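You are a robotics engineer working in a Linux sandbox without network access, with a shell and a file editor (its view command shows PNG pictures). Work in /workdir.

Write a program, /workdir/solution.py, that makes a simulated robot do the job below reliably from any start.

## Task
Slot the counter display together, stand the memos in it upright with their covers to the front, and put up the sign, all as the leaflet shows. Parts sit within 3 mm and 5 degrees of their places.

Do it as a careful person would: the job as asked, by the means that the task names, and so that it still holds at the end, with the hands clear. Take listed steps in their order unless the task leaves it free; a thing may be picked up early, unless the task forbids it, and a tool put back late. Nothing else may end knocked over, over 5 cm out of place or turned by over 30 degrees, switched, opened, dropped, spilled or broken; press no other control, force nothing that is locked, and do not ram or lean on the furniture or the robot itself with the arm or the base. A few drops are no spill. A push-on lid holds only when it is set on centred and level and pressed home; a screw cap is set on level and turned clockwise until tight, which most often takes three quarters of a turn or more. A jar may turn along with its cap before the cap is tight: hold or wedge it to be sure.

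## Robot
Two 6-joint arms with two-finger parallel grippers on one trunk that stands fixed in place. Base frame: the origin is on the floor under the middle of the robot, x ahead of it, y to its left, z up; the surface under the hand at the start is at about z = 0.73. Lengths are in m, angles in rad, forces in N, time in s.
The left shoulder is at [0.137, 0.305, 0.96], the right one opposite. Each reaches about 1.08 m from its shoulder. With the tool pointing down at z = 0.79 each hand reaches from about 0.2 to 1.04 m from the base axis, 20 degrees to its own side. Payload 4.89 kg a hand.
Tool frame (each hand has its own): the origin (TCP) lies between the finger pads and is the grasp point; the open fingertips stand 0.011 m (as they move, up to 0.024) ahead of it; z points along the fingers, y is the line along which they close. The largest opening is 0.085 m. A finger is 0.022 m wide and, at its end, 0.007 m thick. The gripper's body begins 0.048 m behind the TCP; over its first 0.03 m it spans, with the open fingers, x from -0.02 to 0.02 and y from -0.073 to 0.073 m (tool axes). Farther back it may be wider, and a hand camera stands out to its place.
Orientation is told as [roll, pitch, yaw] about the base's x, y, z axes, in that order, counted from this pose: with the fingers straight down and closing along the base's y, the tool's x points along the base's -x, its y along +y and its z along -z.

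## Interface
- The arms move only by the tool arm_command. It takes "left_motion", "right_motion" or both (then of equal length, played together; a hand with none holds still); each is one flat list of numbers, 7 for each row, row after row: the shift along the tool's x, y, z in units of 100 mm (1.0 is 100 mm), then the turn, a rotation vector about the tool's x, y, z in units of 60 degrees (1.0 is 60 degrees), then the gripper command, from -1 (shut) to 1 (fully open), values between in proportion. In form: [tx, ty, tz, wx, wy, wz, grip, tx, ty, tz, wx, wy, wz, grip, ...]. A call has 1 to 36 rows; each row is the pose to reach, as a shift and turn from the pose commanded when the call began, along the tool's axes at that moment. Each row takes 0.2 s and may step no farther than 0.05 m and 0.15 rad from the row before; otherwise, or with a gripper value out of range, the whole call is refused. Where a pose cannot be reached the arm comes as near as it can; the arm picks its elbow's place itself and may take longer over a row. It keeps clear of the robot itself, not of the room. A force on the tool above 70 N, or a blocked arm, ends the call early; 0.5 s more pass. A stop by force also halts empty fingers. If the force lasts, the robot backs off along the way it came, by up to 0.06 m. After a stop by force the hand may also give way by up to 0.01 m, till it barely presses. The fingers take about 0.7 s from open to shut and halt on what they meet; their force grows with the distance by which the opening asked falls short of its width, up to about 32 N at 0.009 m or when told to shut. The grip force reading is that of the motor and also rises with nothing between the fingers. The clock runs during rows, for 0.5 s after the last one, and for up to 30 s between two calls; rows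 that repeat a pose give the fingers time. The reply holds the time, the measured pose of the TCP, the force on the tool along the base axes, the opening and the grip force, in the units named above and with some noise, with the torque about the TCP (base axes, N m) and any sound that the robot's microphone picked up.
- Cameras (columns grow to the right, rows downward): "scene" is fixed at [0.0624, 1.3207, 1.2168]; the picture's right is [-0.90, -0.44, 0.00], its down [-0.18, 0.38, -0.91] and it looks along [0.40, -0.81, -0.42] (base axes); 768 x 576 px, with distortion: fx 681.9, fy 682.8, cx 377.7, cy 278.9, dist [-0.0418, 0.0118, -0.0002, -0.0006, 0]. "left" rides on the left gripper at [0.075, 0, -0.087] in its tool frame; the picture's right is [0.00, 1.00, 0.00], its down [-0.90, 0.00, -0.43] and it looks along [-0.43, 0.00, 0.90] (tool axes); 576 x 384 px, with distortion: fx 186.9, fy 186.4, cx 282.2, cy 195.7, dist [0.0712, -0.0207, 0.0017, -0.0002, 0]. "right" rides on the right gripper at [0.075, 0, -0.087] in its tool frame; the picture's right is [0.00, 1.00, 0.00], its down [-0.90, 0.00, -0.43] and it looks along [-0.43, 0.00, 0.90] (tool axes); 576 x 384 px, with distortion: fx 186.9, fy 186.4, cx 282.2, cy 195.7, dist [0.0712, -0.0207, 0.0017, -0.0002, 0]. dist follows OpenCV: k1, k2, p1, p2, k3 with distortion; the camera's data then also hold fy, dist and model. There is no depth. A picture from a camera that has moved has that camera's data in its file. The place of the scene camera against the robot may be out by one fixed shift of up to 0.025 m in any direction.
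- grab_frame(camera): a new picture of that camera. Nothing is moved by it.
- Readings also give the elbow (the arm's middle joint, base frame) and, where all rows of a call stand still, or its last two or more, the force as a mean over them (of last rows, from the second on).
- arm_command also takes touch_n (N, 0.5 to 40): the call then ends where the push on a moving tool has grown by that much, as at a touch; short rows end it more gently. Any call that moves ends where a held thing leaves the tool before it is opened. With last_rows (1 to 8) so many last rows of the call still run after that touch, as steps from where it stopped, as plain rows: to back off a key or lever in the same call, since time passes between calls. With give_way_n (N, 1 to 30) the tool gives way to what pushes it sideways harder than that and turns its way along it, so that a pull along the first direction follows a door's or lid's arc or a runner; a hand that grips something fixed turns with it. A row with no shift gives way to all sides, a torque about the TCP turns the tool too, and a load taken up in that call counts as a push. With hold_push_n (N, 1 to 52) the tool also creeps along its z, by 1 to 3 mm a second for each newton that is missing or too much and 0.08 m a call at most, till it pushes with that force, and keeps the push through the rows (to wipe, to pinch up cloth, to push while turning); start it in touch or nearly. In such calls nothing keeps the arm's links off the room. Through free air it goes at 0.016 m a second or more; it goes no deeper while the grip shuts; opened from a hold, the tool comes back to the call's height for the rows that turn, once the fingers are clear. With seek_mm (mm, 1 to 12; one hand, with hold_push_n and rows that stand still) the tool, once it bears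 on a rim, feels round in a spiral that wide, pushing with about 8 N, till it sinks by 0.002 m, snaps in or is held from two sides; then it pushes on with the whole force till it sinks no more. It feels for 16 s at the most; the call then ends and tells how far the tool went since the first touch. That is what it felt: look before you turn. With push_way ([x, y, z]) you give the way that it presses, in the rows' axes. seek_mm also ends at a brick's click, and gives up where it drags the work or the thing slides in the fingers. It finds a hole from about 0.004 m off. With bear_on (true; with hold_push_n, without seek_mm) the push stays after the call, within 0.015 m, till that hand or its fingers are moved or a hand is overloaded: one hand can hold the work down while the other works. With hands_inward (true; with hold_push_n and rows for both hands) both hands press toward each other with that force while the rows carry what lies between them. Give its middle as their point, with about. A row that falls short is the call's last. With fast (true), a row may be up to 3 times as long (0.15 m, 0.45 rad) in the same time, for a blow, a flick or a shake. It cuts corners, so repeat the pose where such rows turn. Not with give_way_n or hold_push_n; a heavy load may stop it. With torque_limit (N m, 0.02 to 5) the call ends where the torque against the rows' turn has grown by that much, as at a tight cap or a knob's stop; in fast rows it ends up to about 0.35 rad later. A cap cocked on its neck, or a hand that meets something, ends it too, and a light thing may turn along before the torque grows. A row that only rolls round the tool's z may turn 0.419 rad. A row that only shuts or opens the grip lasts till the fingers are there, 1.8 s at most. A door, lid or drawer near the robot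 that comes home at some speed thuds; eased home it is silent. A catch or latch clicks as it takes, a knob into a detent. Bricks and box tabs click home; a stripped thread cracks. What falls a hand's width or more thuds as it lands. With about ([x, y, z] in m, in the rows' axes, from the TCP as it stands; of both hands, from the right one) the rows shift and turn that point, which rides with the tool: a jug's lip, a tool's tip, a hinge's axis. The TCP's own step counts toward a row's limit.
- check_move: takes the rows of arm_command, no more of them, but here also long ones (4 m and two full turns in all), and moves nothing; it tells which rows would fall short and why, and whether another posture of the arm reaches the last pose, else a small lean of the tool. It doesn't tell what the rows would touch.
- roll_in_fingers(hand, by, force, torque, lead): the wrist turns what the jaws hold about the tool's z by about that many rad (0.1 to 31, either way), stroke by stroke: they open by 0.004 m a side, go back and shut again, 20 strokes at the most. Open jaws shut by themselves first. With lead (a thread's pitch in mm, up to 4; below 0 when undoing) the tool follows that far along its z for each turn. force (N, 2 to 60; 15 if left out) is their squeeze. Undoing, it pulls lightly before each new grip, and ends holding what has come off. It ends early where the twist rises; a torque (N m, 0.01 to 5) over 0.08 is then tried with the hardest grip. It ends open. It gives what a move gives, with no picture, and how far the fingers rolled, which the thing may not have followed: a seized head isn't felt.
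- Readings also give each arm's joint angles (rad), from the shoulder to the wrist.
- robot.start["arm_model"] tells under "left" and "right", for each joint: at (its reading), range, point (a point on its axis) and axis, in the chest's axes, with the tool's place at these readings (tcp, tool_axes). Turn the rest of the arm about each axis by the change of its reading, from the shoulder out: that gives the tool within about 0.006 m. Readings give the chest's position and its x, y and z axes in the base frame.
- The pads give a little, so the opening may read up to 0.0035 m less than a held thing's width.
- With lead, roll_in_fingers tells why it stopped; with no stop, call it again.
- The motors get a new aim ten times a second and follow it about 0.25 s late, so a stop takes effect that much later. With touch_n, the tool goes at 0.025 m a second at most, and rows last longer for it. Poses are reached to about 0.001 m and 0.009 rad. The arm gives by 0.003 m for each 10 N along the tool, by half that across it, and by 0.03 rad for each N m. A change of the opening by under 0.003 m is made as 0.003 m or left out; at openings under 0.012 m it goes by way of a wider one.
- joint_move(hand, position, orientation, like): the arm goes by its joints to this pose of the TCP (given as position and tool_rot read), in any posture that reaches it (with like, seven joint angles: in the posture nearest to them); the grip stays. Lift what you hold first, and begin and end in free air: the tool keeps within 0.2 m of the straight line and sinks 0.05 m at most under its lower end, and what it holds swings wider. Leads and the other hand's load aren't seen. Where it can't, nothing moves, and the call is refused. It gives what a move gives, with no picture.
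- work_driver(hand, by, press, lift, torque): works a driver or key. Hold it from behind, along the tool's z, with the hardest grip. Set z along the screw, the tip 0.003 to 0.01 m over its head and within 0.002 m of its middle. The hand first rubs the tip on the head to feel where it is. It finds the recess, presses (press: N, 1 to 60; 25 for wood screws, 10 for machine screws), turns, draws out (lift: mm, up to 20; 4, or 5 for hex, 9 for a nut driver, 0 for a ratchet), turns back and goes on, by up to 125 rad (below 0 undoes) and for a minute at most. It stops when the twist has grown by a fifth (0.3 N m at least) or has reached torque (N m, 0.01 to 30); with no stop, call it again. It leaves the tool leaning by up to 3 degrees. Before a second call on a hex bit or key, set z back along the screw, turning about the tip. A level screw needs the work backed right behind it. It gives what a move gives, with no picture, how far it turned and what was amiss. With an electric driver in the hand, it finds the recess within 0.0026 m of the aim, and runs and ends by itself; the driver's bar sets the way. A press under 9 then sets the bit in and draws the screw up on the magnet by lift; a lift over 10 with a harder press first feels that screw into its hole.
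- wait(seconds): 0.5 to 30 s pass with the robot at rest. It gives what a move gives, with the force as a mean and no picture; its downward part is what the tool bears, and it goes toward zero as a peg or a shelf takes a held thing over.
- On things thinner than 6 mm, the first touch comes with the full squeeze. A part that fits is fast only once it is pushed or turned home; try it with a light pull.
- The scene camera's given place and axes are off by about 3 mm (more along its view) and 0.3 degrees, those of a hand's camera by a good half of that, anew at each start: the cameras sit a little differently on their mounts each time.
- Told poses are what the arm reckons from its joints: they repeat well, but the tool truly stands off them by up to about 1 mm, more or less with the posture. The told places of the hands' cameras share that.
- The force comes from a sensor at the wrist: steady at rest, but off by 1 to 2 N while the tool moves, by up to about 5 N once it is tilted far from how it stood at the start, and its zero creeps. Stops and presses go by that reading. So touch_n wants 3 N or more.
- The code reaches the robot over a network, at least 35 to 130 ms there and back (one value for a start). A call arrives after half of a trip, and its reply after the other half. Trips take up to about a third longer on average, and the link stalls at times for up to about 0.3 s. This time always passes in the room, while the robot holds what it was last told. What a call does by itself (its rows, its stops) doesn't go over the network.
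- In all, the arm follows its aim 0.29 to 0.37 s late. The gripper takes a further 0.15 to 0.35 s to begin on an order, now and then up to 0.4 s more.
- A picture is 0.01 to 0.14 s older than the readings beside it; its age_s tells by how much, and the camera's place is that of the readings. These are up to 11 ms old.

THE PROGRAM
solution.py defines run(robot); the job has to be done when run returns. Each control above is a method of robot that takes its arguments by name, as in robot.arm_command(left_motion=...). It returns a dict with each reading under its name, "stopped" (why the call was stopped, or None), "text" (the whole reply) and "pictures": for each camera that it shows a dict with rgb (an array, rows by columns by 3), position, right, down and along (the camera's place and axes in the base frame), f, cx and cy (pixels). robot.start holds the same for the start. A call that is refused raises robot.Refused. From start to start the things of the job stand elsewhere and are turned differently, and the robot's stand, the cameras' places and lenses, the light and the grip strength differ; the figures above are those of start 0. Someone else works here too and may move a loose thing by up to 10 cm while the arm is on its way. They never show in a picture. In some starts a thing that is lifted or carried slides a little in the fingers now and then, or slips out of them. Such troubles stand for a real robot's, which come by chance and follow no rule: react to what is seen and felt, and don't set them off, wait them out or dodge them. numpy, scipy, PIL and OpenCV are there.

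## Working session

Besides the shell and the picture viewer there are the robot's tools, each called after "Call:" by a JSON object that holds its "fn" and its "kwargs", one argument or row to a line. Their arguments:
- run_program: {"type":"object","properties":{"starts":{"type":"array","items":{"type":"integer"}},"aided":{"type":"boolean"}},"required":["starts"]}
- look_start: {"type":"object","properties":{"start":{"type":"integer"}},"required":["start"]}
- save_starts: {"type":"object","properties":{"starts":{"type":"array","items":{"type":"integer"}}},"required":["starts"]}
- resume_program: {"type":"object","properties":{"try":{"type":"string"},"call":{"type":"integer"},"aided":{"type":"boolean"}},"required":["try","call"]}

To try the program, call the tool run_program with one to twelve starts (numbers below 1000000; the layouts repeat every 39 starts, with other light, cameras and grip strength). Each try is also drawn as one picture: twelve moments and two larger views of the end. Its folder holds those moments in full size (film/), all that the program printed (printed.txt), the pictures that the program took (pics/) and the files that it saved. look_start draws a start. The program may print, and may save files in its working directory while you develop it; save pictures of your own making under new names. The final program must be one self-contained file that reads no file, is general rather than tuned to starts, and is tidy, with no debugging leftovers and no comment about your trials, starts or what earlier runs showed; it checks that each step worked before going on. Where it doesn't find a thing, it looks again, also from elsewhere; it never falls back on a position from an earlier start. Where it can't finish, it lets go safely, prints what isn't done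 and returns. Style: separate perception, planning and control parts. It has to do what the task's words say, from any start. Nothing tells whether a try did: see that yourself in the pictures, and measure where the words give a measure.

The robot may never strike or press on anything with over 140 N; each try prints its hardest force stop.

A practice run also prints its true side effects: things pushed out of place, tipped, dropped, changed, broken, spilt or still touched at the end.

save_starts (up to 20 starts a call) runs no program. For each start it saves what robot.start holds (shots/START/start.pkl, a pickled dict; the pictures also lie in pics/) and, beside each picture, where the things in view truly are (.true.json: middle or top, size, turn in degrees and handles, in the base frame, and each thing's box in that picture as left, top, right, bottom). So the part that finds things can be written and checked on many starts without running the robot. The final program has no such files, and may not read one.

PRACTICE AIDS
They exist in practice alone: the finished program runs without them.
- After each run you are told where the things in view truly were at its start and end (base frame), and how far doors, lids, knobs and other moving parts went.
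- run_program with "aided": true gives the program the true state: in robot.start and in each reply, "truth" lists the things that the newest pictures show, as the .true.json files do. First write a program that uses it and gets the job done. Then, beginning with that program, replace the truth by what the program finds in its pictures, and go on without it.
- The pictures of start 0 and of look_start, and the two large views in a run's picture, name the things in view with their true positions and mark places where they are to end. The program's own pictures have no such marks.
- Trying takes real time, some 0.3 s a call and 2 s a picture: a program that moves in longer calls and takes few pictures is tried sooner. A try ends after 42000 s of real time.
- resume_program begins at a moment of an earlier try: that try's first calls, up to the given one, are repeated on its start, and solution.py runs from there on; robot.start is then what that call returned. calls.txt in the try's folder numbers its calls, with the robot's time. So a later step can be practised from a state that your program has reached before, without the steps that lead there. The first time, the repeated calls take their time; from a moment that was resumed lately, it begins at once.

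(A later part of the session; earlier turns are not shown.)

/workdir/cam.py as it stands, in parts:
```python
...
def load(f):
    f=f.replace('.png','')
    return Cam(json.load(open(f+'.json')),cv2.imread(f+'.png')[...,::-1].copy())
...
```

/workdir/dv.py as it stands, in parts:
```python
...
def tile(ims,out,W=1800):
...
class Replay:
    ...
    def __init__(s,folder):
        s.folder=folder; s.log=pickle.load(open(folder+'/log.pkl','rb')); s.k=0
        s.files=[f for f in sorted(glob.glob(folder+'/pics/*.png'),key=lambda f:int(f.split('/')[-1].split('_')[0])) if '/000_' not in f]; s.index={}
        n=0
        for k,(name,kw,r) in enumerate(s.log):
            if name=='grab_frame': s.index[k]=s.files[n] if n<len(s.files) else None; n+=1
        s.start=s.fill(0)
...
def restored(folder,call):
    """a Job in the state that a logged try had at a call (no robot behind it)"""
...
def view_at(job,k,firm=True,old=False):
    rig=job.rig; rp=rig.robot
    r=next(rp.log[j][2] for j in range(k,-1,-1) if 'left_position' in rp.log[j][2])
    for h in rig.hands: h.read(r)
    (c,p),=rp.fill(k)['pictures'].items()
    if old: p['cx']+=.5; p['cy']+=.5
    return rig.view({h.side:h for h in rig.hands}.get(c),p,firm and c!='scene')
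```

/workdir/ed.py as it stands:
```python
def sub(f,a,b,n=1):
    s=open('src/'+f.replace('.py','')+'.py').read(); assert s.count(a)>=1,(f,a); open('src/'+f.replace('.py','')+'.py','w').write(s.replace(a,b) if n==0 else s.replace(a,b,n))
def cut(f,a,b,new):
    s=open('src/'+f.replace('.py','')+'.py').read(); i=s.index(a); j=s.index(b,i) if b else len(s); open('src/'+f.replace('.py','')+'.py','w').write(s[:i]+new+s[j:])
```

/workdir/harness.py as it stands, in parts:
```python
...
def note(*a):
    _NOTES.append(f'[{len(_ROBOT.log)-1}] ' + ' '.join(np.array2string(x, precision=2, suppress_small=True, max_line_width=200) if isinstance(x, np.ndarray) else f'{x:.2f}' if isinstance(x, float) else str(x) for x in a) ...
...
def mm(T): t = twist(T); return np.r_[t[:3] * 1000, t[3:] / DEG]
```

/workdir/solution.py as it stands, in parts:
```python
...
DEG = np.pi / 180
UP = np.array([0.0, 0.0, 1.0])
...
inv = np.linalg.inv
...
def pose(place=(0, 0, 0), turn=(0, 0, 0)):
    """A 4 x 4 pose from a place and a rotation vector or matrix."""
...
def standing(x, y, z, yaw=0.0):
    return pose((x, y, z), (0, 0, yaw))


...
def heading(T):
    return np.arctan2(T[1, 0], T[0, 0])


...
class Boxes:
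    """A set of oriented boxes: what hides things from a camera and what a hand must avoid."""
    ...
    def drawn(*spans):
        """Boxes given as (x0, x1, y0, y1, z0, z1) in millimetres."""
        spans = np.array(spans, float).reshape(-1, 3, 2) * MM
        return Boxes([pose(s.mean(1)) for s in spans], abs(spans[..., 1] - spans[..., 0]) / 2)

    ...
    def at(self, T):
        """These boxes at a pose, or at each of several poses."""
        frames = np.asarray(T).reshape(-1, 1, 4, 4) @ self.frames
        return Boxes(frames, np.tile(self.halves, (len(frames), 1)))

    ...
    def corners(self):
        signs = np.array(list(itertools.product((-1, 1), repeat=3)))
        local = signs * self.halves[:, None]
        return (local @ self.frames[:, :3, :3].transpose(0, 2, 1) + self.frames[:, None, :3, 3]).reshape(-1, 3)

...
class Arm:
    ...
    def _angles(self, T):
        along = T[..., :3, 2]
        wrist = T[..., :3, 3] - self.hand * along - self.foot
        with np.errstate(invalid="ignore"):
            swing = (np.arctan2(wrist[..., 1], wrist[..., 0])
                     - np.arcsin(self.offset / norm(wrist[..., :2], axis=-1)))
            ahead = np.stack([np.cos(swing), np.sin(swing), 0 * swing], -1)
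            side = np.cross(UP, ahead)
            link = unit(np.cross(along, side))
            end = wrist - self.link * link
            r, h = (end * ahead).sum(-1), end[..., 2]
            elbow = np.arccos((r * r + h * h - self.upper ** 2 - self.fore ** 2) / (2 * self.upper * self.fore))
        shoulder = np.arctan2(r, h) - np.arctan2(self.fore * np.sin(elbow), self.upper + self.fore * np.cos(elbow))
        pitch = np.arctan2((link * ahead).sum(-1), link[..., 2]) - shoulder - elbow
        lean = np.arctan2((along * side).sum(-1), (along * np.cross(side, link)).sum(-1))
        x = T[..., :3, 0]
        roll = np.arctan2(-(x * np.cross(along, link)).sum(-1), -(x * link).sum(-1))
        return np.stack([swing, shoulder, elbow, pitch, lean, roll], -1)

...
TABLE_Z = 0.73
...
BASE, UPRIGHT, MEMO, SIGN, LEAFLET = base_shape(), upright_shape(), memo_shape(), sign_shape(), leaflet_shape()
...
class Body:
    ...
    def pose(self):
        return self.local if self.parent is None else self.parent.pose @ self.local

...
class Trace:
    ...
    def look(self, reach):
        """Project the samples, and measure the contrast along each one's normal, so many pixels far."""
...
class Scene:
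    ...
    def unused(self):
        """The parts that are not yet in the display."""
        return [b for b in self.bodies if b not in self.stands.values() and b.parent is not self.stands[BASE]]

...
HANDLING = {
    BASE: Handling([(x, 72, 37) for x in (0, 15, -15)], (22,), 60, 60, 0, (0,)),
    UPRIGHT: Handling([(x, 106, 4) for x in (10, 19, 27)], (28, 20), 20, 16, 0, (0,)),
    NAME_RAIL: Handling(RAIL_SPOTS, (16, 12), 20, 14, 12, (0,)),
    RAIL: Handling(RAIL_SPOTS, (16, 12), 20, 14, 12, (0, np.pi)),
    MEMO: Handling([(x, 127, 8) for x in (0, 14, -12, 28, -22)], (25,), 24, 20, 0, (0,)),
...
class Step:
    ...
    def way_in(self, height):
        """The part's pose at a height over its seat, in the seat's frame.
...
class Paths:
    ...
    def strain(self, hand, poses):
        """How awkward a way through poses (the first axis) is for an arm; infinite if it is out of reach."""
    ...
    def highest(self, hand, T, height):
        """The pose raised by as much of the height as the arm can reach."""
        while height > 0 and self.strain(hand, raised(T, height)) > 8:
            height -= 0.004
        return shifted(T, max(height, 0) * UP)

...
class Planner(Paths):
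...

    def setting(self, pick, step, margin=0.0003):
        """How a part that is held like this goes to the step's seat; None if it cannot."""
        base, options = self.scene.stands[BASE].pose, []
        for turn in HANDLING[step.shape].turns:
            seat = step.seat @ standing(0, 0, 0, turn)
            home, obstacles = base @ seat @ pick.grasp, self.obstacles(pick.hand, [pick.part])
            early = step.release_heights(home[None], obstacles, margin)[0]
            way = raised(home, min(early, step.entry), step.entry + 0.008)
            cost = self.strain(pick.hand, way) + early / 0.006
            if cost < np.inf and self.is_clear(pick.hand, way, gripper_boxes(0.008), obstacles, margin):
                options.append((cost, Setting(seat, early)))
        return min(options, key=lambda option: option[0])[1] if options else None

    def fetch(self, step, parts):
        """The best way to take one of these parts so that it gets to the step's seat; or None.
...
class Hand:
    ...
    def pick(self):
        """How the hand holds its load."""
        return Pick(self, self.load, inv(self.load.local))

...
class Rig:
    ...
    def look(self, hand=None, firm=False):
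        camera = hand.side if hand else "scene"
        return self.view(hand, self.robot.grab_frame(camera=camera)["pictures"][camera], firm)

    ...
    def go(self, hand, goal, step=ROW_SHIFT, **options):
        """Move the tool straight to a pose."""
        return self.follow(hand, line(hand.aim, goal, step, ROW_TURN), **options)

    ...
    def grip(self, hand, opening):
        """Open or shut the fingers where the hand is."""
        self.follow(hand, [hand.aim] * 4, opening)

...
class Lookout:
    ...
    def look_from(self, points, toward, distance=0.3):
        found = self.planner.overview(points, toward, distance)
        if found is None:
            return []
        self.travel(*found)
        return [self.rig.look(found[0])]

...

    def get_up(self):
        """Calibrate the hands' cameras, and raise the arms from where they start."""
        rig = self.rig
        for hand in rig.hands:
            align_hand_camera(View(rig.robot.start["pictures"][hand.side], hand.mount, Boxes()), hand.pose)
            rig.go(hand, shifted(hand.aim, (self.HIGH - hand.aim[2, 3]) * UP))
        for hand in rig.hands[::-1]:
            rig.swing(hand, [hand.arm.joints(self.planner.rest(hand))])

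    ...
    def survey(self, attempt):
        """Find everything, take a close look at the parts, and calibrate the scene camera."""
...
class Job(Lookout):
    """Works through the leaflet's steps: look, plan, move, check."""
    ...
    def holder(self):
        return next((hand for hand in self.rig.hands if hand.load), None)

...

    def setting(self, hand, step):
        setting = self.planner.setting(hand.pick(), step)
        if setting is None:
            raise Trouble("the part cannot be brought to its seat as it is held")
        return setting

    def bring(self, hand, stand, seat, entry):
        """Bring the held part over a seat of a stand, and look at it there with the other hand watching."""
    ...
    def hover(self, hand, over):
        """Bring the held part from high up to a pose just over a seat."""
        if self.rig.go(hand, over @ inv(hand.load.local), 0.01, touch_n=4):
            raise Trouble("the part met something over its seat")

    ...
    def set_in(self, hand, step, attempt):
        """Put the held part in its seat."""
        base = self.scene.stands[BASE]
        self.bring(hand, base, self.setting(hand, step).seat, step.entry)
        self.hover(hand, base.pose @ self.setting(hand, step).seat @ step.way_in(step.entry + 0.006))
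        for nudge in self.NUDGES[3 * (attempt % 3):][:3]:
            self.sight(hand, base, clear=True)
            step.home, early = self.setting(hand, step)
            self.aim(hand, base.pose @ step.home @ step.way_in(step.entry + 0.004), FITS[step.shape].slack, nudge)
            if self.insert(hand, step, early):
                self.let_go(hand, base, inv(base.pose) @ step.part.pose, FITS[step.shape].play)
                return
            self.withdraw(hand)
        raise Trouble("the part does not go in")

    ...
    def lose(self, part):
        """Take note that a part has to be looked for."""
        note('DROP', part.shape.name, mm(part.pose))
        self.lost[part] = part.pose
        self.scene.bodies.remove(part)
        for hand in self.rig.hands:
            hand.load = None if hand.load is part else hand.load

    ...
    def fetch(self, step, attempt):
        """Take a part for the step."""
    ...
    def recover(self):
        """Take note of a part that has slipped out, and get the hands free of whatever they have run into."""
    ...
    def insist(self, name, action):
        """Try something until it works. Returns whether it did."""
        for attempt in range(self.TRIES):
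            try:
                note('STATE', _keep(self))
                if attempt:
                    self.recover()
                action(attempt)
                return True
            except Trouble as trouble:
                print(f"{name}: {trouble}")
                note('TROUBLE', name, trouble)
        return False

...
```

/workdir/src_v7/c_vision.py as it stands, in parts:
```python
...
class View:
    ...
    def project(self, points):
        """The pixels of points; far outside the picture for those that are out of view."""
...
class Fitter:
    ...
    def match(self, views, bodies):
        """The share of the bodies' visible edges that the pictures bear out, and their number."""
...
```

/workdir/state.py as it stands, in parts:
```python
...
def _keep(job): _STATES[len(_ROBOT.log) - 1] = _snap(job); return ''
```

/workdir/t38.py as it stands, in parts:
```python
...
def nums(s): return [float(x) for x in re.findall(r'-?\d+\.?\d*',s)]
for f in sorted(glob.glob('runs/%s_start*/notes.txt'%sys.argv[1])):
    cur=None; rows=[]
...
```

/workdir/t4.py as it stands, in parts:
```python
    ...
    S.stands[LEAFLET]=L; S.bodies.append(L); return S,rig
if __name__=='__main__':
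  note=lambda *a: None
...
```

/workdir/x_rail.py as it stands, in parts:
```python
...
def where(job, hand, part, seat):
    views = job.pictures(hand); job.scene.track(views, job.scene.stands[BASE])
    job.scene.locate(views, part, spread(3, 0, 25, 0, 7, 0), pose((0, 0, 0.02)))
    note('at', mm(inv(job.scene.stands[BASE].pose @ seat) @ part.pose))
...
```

```bash
cd /workdir && cat > e_tmp.py <<'EOF'
from ed import *
sub('a_geometry','''            elbow = np.arccos((r * r + h * h - self.upper ** 2 - self.fore ** 2) / (2 * self.upper * self.fore))
''','''            stretch = (r * r + h * h - self.upper ** 2 - self.fore ** 2) / (2 * self.upper * self.fore)
            elbow = np.arccos(np.where(stretch < 1.01, np.minimum(stretch, 1), np.nan))
''')
sub('f_planning','''    def setting(self, pick, step, margin=0.0003):
        """How a part that is held like this goes to the step's seat; None if it cannot."""
        base, options = self.scene.stands[BASE].pose, []
        for turn in HANDLING[step.shape].turns:
            seat = step.seat @ standing(0, 0, 0, turn)
''','''    def setting(self, pick, step, margin=0.0003, seats=()):
        """How a part that is held like this goes to the step's seat, or to one of those given; None if it cannot."""
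        base, options = self.scene.stands[BASE].pose, []
        for seat in seats or [step.seat @ standing(0, 0, 0, turn) for turn in HANDLING[step.shape].turns]:
''')
sub('h_job','''    def setting(self, hand, step):
        setting = self.planner.setting(hand.pick(), step)
''','''    def setting(self, hand, step, *seats):
        setting = self.planner.setting(hand.pick(), step, seats=seats)
''')
sub('h_job','''        self.bring(hand, base, self.setting(hand, step).seat, step.entry)
        self.hover(hand, base.pose @ self.setting(hand, step).seat @ step.way_in(step.entry + 0.006))
''','''        step.home = self.setting(hand, step).seat
        self.bring(hand, base, step.home, step.entry)
        self.hover(hand, base.pose @ self.setting(hand, step, step.home).seat @ step.way_in(step.entry + 0.006))
''')
sub('h_job','            step.home, early = self.setting(hand, step)\n','            early = self.setting(hand, step, step.home).early\n')
sub('h_job','            except Trouble as trouble:','            except (Trouble, ValueError) as trouble:')
sub('h_job','''    def get_up(self):''','''    def look_about(self, spot, turn=0.0):
        """Views of the table round a spot, from above and from four sides."""
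        points = Boxes.drawn((-130, 130, -130, 130, 0, 60)).at(standing(*spot[:2], TABLE_Z)).corners()
        sides = [(0.6 * np.cos(angle), 0.6 * np.sin(angle), 1) for angle in turn + np.arange(4) * np.pi / 2]
        return [view for toward in [UP] + sides for view in self.look_from(points, toward, 0.32)]

    def get_up(self):''')
EOF
python3 e_tmp.py
cat > x_drop.py <<'EOF'


def _drop(job, step, rng, wild):
    hand = job.holder()
    T = job.planner.highest(hand, hand.aim, rng.uniform(0.02, 0.055))
    job.rig.go(hand, T, 0.02)
    P = hand.load.pose
    D = pose((rng.normal() * .003, rng.choice([-1, 1]) * rng.uniform(.002, .004 + .008 * wild), 0), rng.normal(size=3) * DEG * (1 + 3 * wild, 2, 1 + 3 * wild))
    goal = P @ D @ inv(hand.load.local)
    if job.planner.strain(hand, goal[None]) < 12: job.rig.go(hand, goal, 0.02, touch_n=4)
    note('dropping', step.name, mm(D))
    job.rig.grip(hand, 0.03); job.rig.robot.wait(seconds=1.5)
    job.lose(step.part)

def _do(job):
    rng = np.random.default_rng(int(abs(job.rig.robot.start['pictures']['scene']['f']) * 1000))
    job.get_up(); job.survey(0)
    S = job.steps
    for step in (S[8], S[0], S[4 + rng.integers(2)], S[9], S[17]):
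        try:
            if step is S[9]:
                parts = [b for b in job.scene.unused() if b.shape is MEMO and b.parent is not S[8].origin[0]]
                step.colour = max(parts, key=lambda b: abs(b.seat[1, 3])).colour
                step.part = max(parts, key=lambda b: abs(b.seat[1, 3]))
            job.fetch(step, 0)
            _drop(job, step, rng, rng.uniform())
            note('STATE', _keep(job)); first = len(_ROBOT.log)
            job.look_about(job.lost[step.part][:3, 3], heading(job.lost[step.part])); job.rig.look()
            note('fallen', step.name, '|', first - 1, len(_ROBOT.log) - 1)
        except Trouble as t:
            note('TROUBLE', t); job.recover()
            if job.holder(): break
Job.do = _do
EOF
cat src/[a-z]_*.py x_drop.py state.py harness.py > solution.py && python3 -m py_compile solution.py && echo ok
```

```text
ok
```

Call:
{"fn": "run_program", "kwargs": {
  "starts": [2,8,10,23,27,31,6,13],
  "aided": true
}}

```text
start 2: the program ran to its end; ended at 298 s after 173 calls; force stops 0; side effects: none; picture: runs/023_start2/film.png
truly, at the start (base frame, m): display base middle [0.488, 0.553, 0.766], turned -78.0 degrees; slotted upright middle [0.331, 0.611, 0.789], turned -81.0 degrees; slotted upright middle [0.337, 0.571, 0.789], turned -81.0 degrees; slotted upright middle [0.343, 0.532, 0.789], turned -81.0 degrees; slotted upright middle [0.349, 0.492, 0.789], turned -81.0 degrees; name rail middle [0.513, 0.817, 0.756], turned 24.0 degrees; slotted rail middle [0.498, 0.85, 0.756], turned 24.0 degrees; slotted rail middle [0.483, 0.883, 0.756], turned 24.0 degrees; slotted rail middle [0.468, 0.916, 0.756], turned 24.0 degrees; pocket memo middle [0.56, 0.312, 0.799], turned -96.0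 degrees; pocket memo middle [0.452, 0.075, 0.799], turned -63.0 degrees; pocket memo middle [0.476, 0.321, 0.799], turned -96.0 degrees; pocket memo middle [0.527, 0.113, 0.799], turned -63.0 degrees; pocket memo middle [0.434, 0.326, 0.799], turned -96.0 degrees; pocket memo middle [0.601, 0.308, 0.799], turned -96.0 degrees; pocket memo middle [0.49, 0.094, 0.799], turned -63.0 degrees
truly, at the end (base frame, m): display base middle [0.488, 0.553, 0.766], turned -78.0 degrees; slotted upright middle [0.322, 0.673, 0.744], turned 99.0 degrees; slotted upright middle [0.337, 0.571, 0.789], turned -81.0 degrees; slotted upright middle [0.343, 0.531, 0.789], turned -81.0 degrees; slotted upright middle [0.349, 0.492, 0.789], turned -81.0 degrees; name rail middle [0.512, 0.81, 0.768], turned 24.0 degrees; slotted rail middle [0.498, 0.85, 0.756], turned 24.0 degrees; slotted rail middle [0.483, 0.883, 0.756], turned 24.0 degrees; slotted rail middle [0.468, 0.916, 0.756], turned 24.0 degrees; pocket memo middle [0.538, 0.311, 0.816], turned -96.0 degrees; pocket memo middle [0.452, 0.075, 0.799], turned -63.0 degrees; pocket memo middle [0.476, 0.321, 0.799], turned -96.0 degrees; pocket memo middle [0.527, 0.113, 0.799], turned -63.0 degrees; pocket memo middle [0.434, 0.326, 0.799], turned -96.0 degrees; pocket memo middle [0.601, 0.308, 0.799], turned -96.0 degrees; pocket memo middle [0.49, 0.094, 0.799], turned -63.0 degrees

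start 8: the program ran to its end; ended at 294 s after 176 calls; force stops 0; side effects: none; picture: runs/023_start8/film.png
truly, at the start (base frame, m): display base middle [0.637, 0.43, 0.766], turned -91.0 degrees; slotted upright middle [0.465, 0.511, 0.789], turned -81.0 degrees; slotted upright middle [0.472, 0.471, 0.789], turned -81.0 degrees; slotted upright middle [0.478, 0.432, 0.789], turned -81.0 degrees; slotted upright middle [0.485, 0.392, 0.789], turned -81.0 degrees; name rail middle [0.532, 0.676, 0.756], turned 8.0 degrees; slotted rail middle [0.527, 0.712, 0.756], turned 8.0 degrees; slotted rail middle [0.522, 0.748, 0.756], turned 8.0 degrees; slotted rail middle [0.518, 0.783, 0.756], turned 8.0 degrees; pocket memo middle [0.6, 0.203, 0.799], turned -94.0 degrees; pocket memo middle [0.517, 0.047, 0.799], turned -75.0 degrees; pocket memo middle [0.516, 0.209, 0.799], turned -94.0 degrees; pocket memo middle [0.599, 0.068, 0.799], turned -75.0 degrees; pocket memo middle [0.474, 0.211, 0.799], turned -94.0 degrees; pocket memo middle [0.642, 0.201, 0.799], turned -94.0 degrees; pocket memo middle [0.558, 0.058, 0.799], turned -75.0 degrees
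truly, at the end (base frame, m): display base middle [0.637, 0.43, 0.766], turned -91.0 degrees; slotted upright middle [0.458, 0.513, 0.789], turned -81.0 degrees; slotted upright middle [0.472, 0.471, 0.789], turned -81.0 degrees; slotted upright middle [0.478, 0.432, 0.789], turned -81.0 degrees; slotted upright middle [0.485, 0.392, 0.789], turned -81.0 degrees; name rail middle [0.532, 0.676, 0.756], turned 8.0 degrees; slotted rail middle [0.527, 0.712, 0.756], turned 8.0 degrees; slotted rail middle [0.522, 0.747, 0.756], turned 8.0 degrees; slotted rail middle [0.516, 0.769, 0.75], turned 8.0 degrees; pocket memo middle [0.575, 0.208, 0.821], turned -94.0 degrees; pocket memo middle [0.451, 0.026, 0.751], turned -70.0 degrees; pocket memo middle [0.516, 0.209, 0.799], turned -94.0 degrees; pocket memo middle [0.599, 0.068, 0.799], turned -75.0 degrees; pocket memo middle [0.474, 0.211, 0.799], turned -94.0 degrees; pocket memo middle [0.642, 0.201, 0.799], turned -94.0 degrees; pocket memo middle [0.558, 0.057, 0.799], turned -75.0 degrees

start 10: the program ran to its end; ended at 272 s after 173 calls; force stops 0; side effects: none; picture: runs/023_start10/film.png
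truly, at the start (base frame, m): display base middle [0.516, 0.52, 0.766], turned -121.0 degrees; slotted upright middle [0.327, 0.602, 0.789], turned -87.0 degrees; slotted upright middle [0.329, 0.562, 0.789], turned -87.0 degrees; slotted upright middle [0.331, 0.522, 0.789], turned -87.0 degrees; slotted upright middle [0.333, 0.482, 0.789], turned -87.0 degrees; name rail middle [0.519, 0.791, 0.756], turned -12.0 degrees; slotted rail middle [0.526, 0.826, 0.756], turned -12.0 degrees; slotted rail middle [0.534, 0.861, 0.756], turned -12.0 degrees; slotted rail middle [0.542, 0.896, 0.756], turned -12.0 degrees; pocket memo middle [0.539, 0.273, 0.799], turned -100.0 degrees; pocket memo middle [0.404, 0.148, 0.799], turned -101.0 degrees; pocket memo middle [0.457, 0.287, 0.799], turned -100.0 degrees; pocket memo middle [0.486, 0.132, 0.799], turned -101.0 degrees; pocket memo middle [0.415, 0.294, 0.799], turned -100.0 degrees; pocket memo middle [0.581, 0.265, 0.799], turned -100.0 degrees; pocket memo middle [0.445, 0.14, 0.799], turned -101.0 degrees
truly, at the end (base frame, m): display base middle [0.516, 0.52, 0.766], turned -121.0 degrees; slotted upright middle [0.329, 0.583, 0.8], turned -87.0 degrees; slotted upright middle [0.329, 0.561, 0.789], turned -87.0 degrees; slotted upright middle [0.331, 0.522, 0.789], turned -87.0 degrees; slotted upright middle [0.333, 0.482, 0.789], turned -87.0 degrees; name rail middle [0.519, 0.792, 0.756], turned -12.0 degrees; slotted rail middle [0.526, 0.826, 0.756], turned -12.0 degrees; slotted rail middle [0.534, 0.861, 0.756], turned -12.0 degrees; slotted rail middle [0.542, 0.896, 0.756], turned -12.0 degrees; pocket memo middle [0.56, 0.264, 0.816], turned -100.0 degrees; pocket memo middle [0.404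, 0.149, 0.799], turned -101.0 degrees; pocket memo middle [0.457, 0.287, 0.799], turned -100.0 degrees; pocket memo middle [0.487, 0.132, 0.799], turned -101.0 degrees; pocket memo middle [0.415, 0.294, 0.799], turned -100.0 degrees; pocket memo middle [0.583, 0.265, 0.8], turned -100.0 degrees; pocket memo middle [0.445, 0.14, 0.799], turned -101.0 degrees

start 23: the program ran to its end; ended at 305 s after 175 calls; force stops 0; side effects: none; picture: runs/023_start23/film.png
truly, at the start (base frame, m): display base middle [0.626, 0.455, 0.766], turned 91.0 degrees; slotted upright middle [0.512, 0.536, 0.789], turned -106.0 degrees; slotted upright middle [0.501, 0.497, 0.789], turned -106.0 degrees; slotted upright middle [0.49, 0.459, 0.789], turned -106.0 degrees; slotted upright middle [0.479, 0.42, 0.789], turned -106.0 degrees; name rail middle [0.721, 0.751, 0.756], turned 10.0 degrees; slotted rail middle [0.715, 0.786, 0.756], turned 10.0 degrees; slotted rail middle [0.709, 0.822, 0.756], turned 10.0 degrees; slotted rail middle [0.703, 0.857, 0.756], turned 10.0 degrees; pocket memo middle [0.632, 0.223, 0.799], turned -94.0 degrees; pocket memo middle [0.514, 0.125, 0.799], turned -90.0 degrees; pocket memo middle [0.549, 0.229, 0.799], turned -94.0 degrees; pocket memo middle [0.598, 0.124, 0.799], turned -90.0 degrees; pocket memo middle [0.507, 0.232, 0.799], turned -94.0 degrees; pocket memo middle [0.674, 0.22, 0.799], turned -94.0 degrees; pocket memo middle [0.556, 0.124, 0.799], turned -90.0 degrees
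truly, at the end (base frame, m): display base middle [0.626, 0.455, 0.766], turned 91.0 degrees; slotted upright middle [0.559, 0.456, 0.766], turned 168.0 degrees; slotted upright middle [0.5, 0.496, 0.789], turned -106.0 degrees; slotted upright middle [0.49, 0.46, 0.789], turned -106.0 degrees; slotted upright middle [0.479, 0.42, 0.789], turned -106.0 degrees; name rail middle [0.719, 0.759, 0.75], turned 9.0 degrees; slotted rail middle [0.715, 0.786, 0.756], turned 10.0 degrees; slotted rail middle [0.709, 0.822, 0.756], turned 10.0 degrees; slotted rail middle [0.703, 0.857, 0.756], turned 10.0 degrees; pocket memo middle [0.654, 0.219, 0.816], turned -94.0 degrees; pocket memo middle [0.532, 0.121, 0.819], turned -90.0 degrees; pocket memo middle [0.549, 0.229, 0.799], turned -94.0 degrees; pocket memo middle [0.598, 0.124, 0.799], turned -90.0 degrees; pocket memo middle [0.507, 0.232, 0.799], turned -94.0 degrees; pocket memo middle [0.677, 0.219, 0.8], turned -94.0 degrees; pocket memo middle [0.559, 0.124, 0.8], turned -90.0 degrees

start 27: the program ran to its end; ended at 279 s after 159 calls; force stops 0; side effects: w show sign on the floor; picture: runs/023_start27/film.png
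truly, at the start (base frame, m): display base middle [0.548, 0.42, 0.766], turned -115.0 degrees; slotted upright middle [0.366, 0.445, 0.789], turned -88.0 degrees; slotted upright middle [0.367, 0.405, 0.789], turned -88.0 degrees; slotted upright middle [0.369, 0.366, 0.789], turned -88.0 degrees; slotted upright middle [0.37, 0.326, 0.789], turned -88.0 degrees; name rail middle [0.5, 0.67, 0.756], turned -18.0 degrees; slotted rail middle [0.511, 0.704, 0.756], turned -18.0 degrees; slotted rail middle [0.522, 0.738, 0.756], turned -18.0 degrees; slotted rail middle [0.533, 0.773, 0.756], turned -18.0 degrees; pocket memo middle [0.496, 0.165, 0.799], turned -89.0 degrees; pocket memo middle [0.482, 0.054, 0.799], turned -95.0 degrees; pocket memo middle [0.412, 0.164, 0.799], turned -89.0 degrees; pocket memo middle [0.566, 0.046, 0.799], turned -95.0 degrees; pocket memo middle [0.37, 0.163, 0.799], turned -89.0 degrees; pocket memo middle [0.538, 0.165, 0.799], turned -89.0 degrees; pocket memo middle [0.524, 0.05, 0.799], turned -95.0 degrees
truly, at the end (base frame, m): display base middle [0.548, 0.42, 0.766], turned -115.0 degrees; slotted upright middle [0.372, 0.442, 0.805], turned -89.0 degrees; slotted upright middle [0.367, 0.405, 0.789], turned -88.0 degrees; slotted upright middle [0.369, 0.365, 0.789], turned -88.0 degrees; slotted upright middle [0.37, 0.325, 0.789], turned -88.0 degrees; name rail middle [0.5, 0.669, 0.756], turned -18.0 degrees; slotted rail middle [0.511, 0.704, 0.756], turned -18.0 degrees; slotted rail middle [0.522, 0.738, 0.756], turned -18.0 degrees; slotted rail middle [0.533, 0.772, 0.756], turned -18.0 degrees; pocket memo middle [0.447, 0.247, 0.759], turned -112.0 degrees; pocket memo middle [0.482, 0.054, 0.799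], turned -95.0 degrees; pocket memo middle [0.412, 0.164, 0.799], turned -89.0 degrees; pocket memo middle [0.566, 0.046, 0.799], turned -95.0 degrees; pocket memo middle [0.37, 0.163, 0.799], turned -89.0 degrees; pocket memo middle [0.538, 0.165, 0.799], turned -89.0 degrees; pocket memo middle [0.524, 0.05, 0.799], turned -95.0 degrees

start 31: the program ran to its end; ended at 305 s after 178 calls; force stops 0; side effects: none; picture: runs/023_start31/film.png
truly, at the start (base frame, m): display base middle [0.468, 0.597, 0.766], turned -116.0 degrees; slotted upright middle [0.293, 0.671, 0.789], turned -93.0 degrees; slotted upright middle [0.291, 0.631, 0.789], turned -93.0 degrees; slotted upright middle [0.289, 0.591, 0.789], turned -93.0 degrees; slotted upright middle [0.287, 0.551, 0.789], turned -93.0 degrees; name rail middle [0.524, 0.845, 0.756], turned 1.0 degrees; slotted rail middle [0.523, 0.881, 0.756], turned 1.0 degrees; slotted rail middle [0.523, 0.917, 0.756], turned 1.0 degrees; slotted rail middle [0.522, 0.953, 0.756], turned 1.0 degrees; pocket memo middle [0.382, 0.351, 0.799], turned -87.0 degrees; pocket memo middle [0.372, 0.18, 0.799], turned -101.0 degrees; pocket memo middle [0.298, 0.347, 0.799], turned -87.0 degrees; pocket memo middle [0.455, 0.165, 0.799], turned -101.0 degrees; pocket memo middle [0.256, 0.344, 0.799], turned -87.0 degrees; pocket memo middle [0.424, 0.353, 0.799], turned -87.0 degrees; pocket memo middle [0.414, 0.173, 0.799], turned -101.0 degrees
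truly, at the end (base frame, m): display base middle [0.468, 0.597, 0.766], turned -116.0 degrees; slotted upright middle [0.293, 0.647, 0.801], turned -93.0 degrees; slotted upright middle [0.291, 0.63, 0.789], turned -93.0 degrees; slotted upright middle [0.289, 0.592, 0.789], turned -93.0 degrees; slotted upright middle [0.283, 0.551, 0.789], turned -93.0 degrees; name rail middle [0.522, 0.837, 0.768], turned 0.0 degrees; slotted rail middle [0.523, 0.881, 0.756], turned 1.0 degrees; slotted rail middle [0.523, 0.917, 0.756], turned 1.0 degrees; slotted rail middle [0.522, 0.953, 0.756], turned 1.0 degrees; pocket memo middle [0.363, 0.546, 0.742], turned -13.0 degrees; pocket memo middle [0.306, 0.19, 0.751], turned -100.0 degrees; pocket memo middle [0.298, 0.347, 0.799], turned -87.0 degrees; pocket memo middle [0.455, 0.165, 0.799], turned -101.0 degrees; pocket memo middle [0.256, 0.344, 0.799], turned -87.0 degrees; pocket memo middle [0.424, 0.353, 0.799], turned -87.0 degrees; pocket memo middle [0.413, 0.173, 0.799], turned -101.0 degrees

start 6: the program ran to its end; ended at 372 s after 182 calls; force stops 0; side effects: none; picture: runs/023_start6/film.png
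truly, at the start (base frame, m): display base middle [0.856, 0.183, 0.766], turned -47.0 degrees; slotted upright middle [0.723, 0.174, 0.789], turned -127.0 degrees; slotted upright middle [0.699, 0.142, 0.789], turned -127.0 degrees; slotted upright middle [0.675, 0.11, 0.789], turned -127.0 degrees; slotted upright middle [0.651, 0.078, 0.789], turned -127.0 degrees; name rail middle [1.0, 0.233, 0.756], turned -38.0 degrees; slotted rail middle [1.022, 0.262, 0.756], turned -38.0 degrees; slotted rail middle [1.045, 0.29, 0.756], turned -38.0 degrees; slotted rail middle [1.067, 0.318, 0.756], turned -38.0 degrees; pocket memo middle [0.735, -0.108, 0.799], turned -99.0 degrees; pocket memo middle [0.41, -0.214, 0.799], turned -113.0 degrees; pocket memo middle [0.652, -0.095, 0.799], turned -99.0 degrees; pocket memo middle [0.487, -0.247, 0.799], turned -113.0 degrees; pocket memo middle [0.611, -0.089, 0.799], turned -99.0 degrees; pocket memo middle [0.777, -0.114, 0.799], turned -99.0 degrees; pocket memo middle [0.448, -0.231, 0.799], turned -113.0 degrees
truly, at the end (base frame, m): display base middle [0.856, 0.183, 0.766], turned -47.0 degrees; slotted upright middle [0.752, 0.215, 0.765], turned -128.0 degrees; slotted upright middle [0.699, 0.143, 0.789], turned -127.0 degrees; slotted upright middle [0.676, 0.111, 0.789], turned -127.0 degrees; slotted upright middle [0.652, 0.079, 0.789], turned -127.0 degrees; name rail middle [0.98, 0.202, 0.732], turned -38.0 degrees; slotted rail middle [1.022, 0.262, 0.756], turned -38.0 degrees; slotted rail middle [1.045, 0.29, 0.756], turned -38.0 degrees; slotted rail middle [1.067, 0.318, 0.756], turned -38.0 degrees; pocket memo middle [0.714, -0.104, 0.816], turned -99.0 degrees; pocket memo middle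 [0.41, -0.214, 0.799], turned -113.0 degrees; pocket memo middle [0.652, -0.095, 0.799], turned -99.0 degrees; pocket memo middle [0.485, -0.246, 0.8], turned -113.0 degrees; pocket memo middle [0.611, -0.089, 0.799], turned -99.0 degrees; pocket memo middle [0.777, -0.114, 0.799], turned -99.0 degrees; pocket memo middle [0.448, -0.231, 0.799], turned -113.0 degrees

start 13: the program ran to its end; ended at 383 s after 185 calls; force stops 0; side effects: w show sign on the floor; picture: runs/023_start13/film.png
truly, at the start (base frame, m): display base middle [0.87, 0.047, 0.766], turned -125.0 degrees; slotted upright middle [0.741, 0.233, 0.789], turned -154.0 degrees; slotted upright middle [0.705, 0.215, 0.789], turned -154.0 degrees; slotted upright middle [0.669, 0.198, 0.789], turned -154.0 degrees; slotted upright middle [0.633, 0.181, 0.789], turned -154.0 degrees; name rail middle [0.974, 0.272, 0.756], turned -54.0 degrees; slotted rail middle [1.003, 0.293, 0.756], turned -54.0 degrees; slotted rail middle [1.032, 0.315, 0.756], turned -54.0 degrees; slotted rail middle [1.061, 0.336, 0.756], turned -54.0 degrees; pocket memo middle [0.584, -0.048, 0.799], turned -152.0 degrees; pocket memo middle [0.427, -0.133, 0.799], turned -121.0 degrees; pocket memo middle [0.545, 0.026, 0.799], turned -152.0 degrees; pocket memo middle [0.499, -0.177, 0.799], turned -121.0 degrees; pocket memo middle [0.526, 0.063, 0.799], turned -152.0 degrees; pocket memo middle [0.604, -0.086, 0.799], turned -152.0 degrees; pocket memo middle [0.463, -0.155, 0.799], turned -121.0 degrees
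truly, at the end (base frame, m): display base middle [0.87, 0.047, 0.766], turned -125.0 degrees; slotted upright middle [0.72, 0.219, 0.802], turned -151.0 degrees; slotted upright middle [0.704, 0.215, 0.789], turned -154.0 degrees; slotted upright middle [0.67, 0.198, 0.789], turned -154.0 degrees; slotted upright middle [0.634, 0.181, 0.789], turned -154.0 degrees; name rail middle [0.982, 0.282, 0.75], turned -54.0 degrees; slotted rail middle [1.004, 0.294, 0.756], turned -54.0 degrees; slotted rail middle [1.032, 0.315, 0.756], turned -54.0 degrees; slotted rail middle [1.061, 0.336, 0.756], turned -54.0 degrees; pocket memo middle [0.591, -0.069, 0.816], turned -152.0 degrees; pocket memo middle [0.444, -0.146, 0.816], turned -121.0 degrees; pocket memo middle [0.545, 0.026, 0.799], turned -152.0 degrees; pocket memo middle [0.499, -0.177, 0.799], turned -121.0 degrees; pocket memo middle [0.526, 0.063, 0.799], turned -152.0 degrees; pocket memo middle [0.605, -0.088, 0.8], turned -152.0 degrees; pocket memo middle [0.465, -0.156, 0.8], turned -121.0 degrees
```

```bash
cd /workdir && grep -h -E "fallen|TROUBLE|Error" runs/023_start*/notes.txt | tr '\n' ';' | cut -c1-1800; cat > t44.py <<'EOF'
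from dv import *
import dv,re
dv.note=lambda *a:None
def cases(pat='023_start*'):
    for f in sorted(glob.glob('runs/'+pat)):
        for l in open(f+'/notes.txt'):
            m=re.match(r'\[\d+\] fallen (.*) \| (\d+) (\d+)',l)
            if m: yield f[5:],m[1],int(m[2]),int(m[3])
def load(folder,name,a,b):
    job=restored(folder,a); rp=job.rig.robot
    views=[view_at(job,k,False) for k in range(a+1,b+1) if rp.log[k][0]=='grab_frame']
    step=next(s for s in job.steps if s.name==name)
    return job,step,views
if __name__=='__main__':
    ims=[]
    for c in cases():
        job,step,views=load(*c); p=job.lost[step.part][:3,3].copy(); p[2]=.78
        v=views[1]; x,y=v.project(p[None])[0].astype(int)
        im=cv2.getRectSubPix(v.rgb[...,::-1].copy(),(190,160),(float(x),float(y))); cv2.putText(im,'%d %s'%(len(ims),c[0][9:]),(2,12),0,.45,(0,0,255),1); ims.append(im)
    tile(ims,'v/a.jpg',W=1520)
EOF
python3 t44.py
```

```text
[71] fallen orange memo of row 1 | 60 71;[96] fallen upright 1 | 85 96;[121] fallen name rail | 110 121;[146] fallen teal memo of row 1 | 135 146;[173] fallen sign | 162 173;[72] fallen orange memo of row 1 | 60 72;[102] fallen upright 1 | 87 102;[131] fallen name rail | 118 131;[157] fallen teal memo of row 1 | 145 157;[185] fallen sign | 172 185;[71] fallen orange memo of row 1 | 60 71;[96] fallen upright 1 | 85 96;[121] fallen name rail | 110 121;[147] fallen teal memo of row 1 | 135 147;[173] fallen sign | 162 173;[72] fallen orange memo of row 1 | 60 72;[98] fallen upright 1 | 87 98;[124] fallen name rail | 112 124;[149] fallen teal memo of row 1 | 138 149;[175] fallen sign | 164 175;[71] fallen orange memo of row 1 | 60 71;[96] fallen upright 1 | 85 96;[105] TROUBLE the name rail has left the fingers;[133] fallen teal memo of row 1 | 121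 133;[159] fallen sign | 148 159;[73] fallen orange memo of row 1 | 62 73;[100] fallen upright 1 | 88 100;[126] fallen name rail | 115 126;[152] fallen teal memo of row 1 | 141 152;[178] fallen sign | 167 178;[74] fallen orange memo of row 1 | 60 74;[101] fallen upright 1 | 88 101;[127] fallen name rail | 116 127;[154] fallen teal memo of row 1 | 141 154;[182] fallen sign | 170 182;[71] fallen orange memo of row 1 | 60 71;[96] fallen upright 1 | 85 96;[124] fallen rail 1 | 112 124;[150] fallen teal memo of row 1 | 138 150;[176] fallen sign | 165 176;
```

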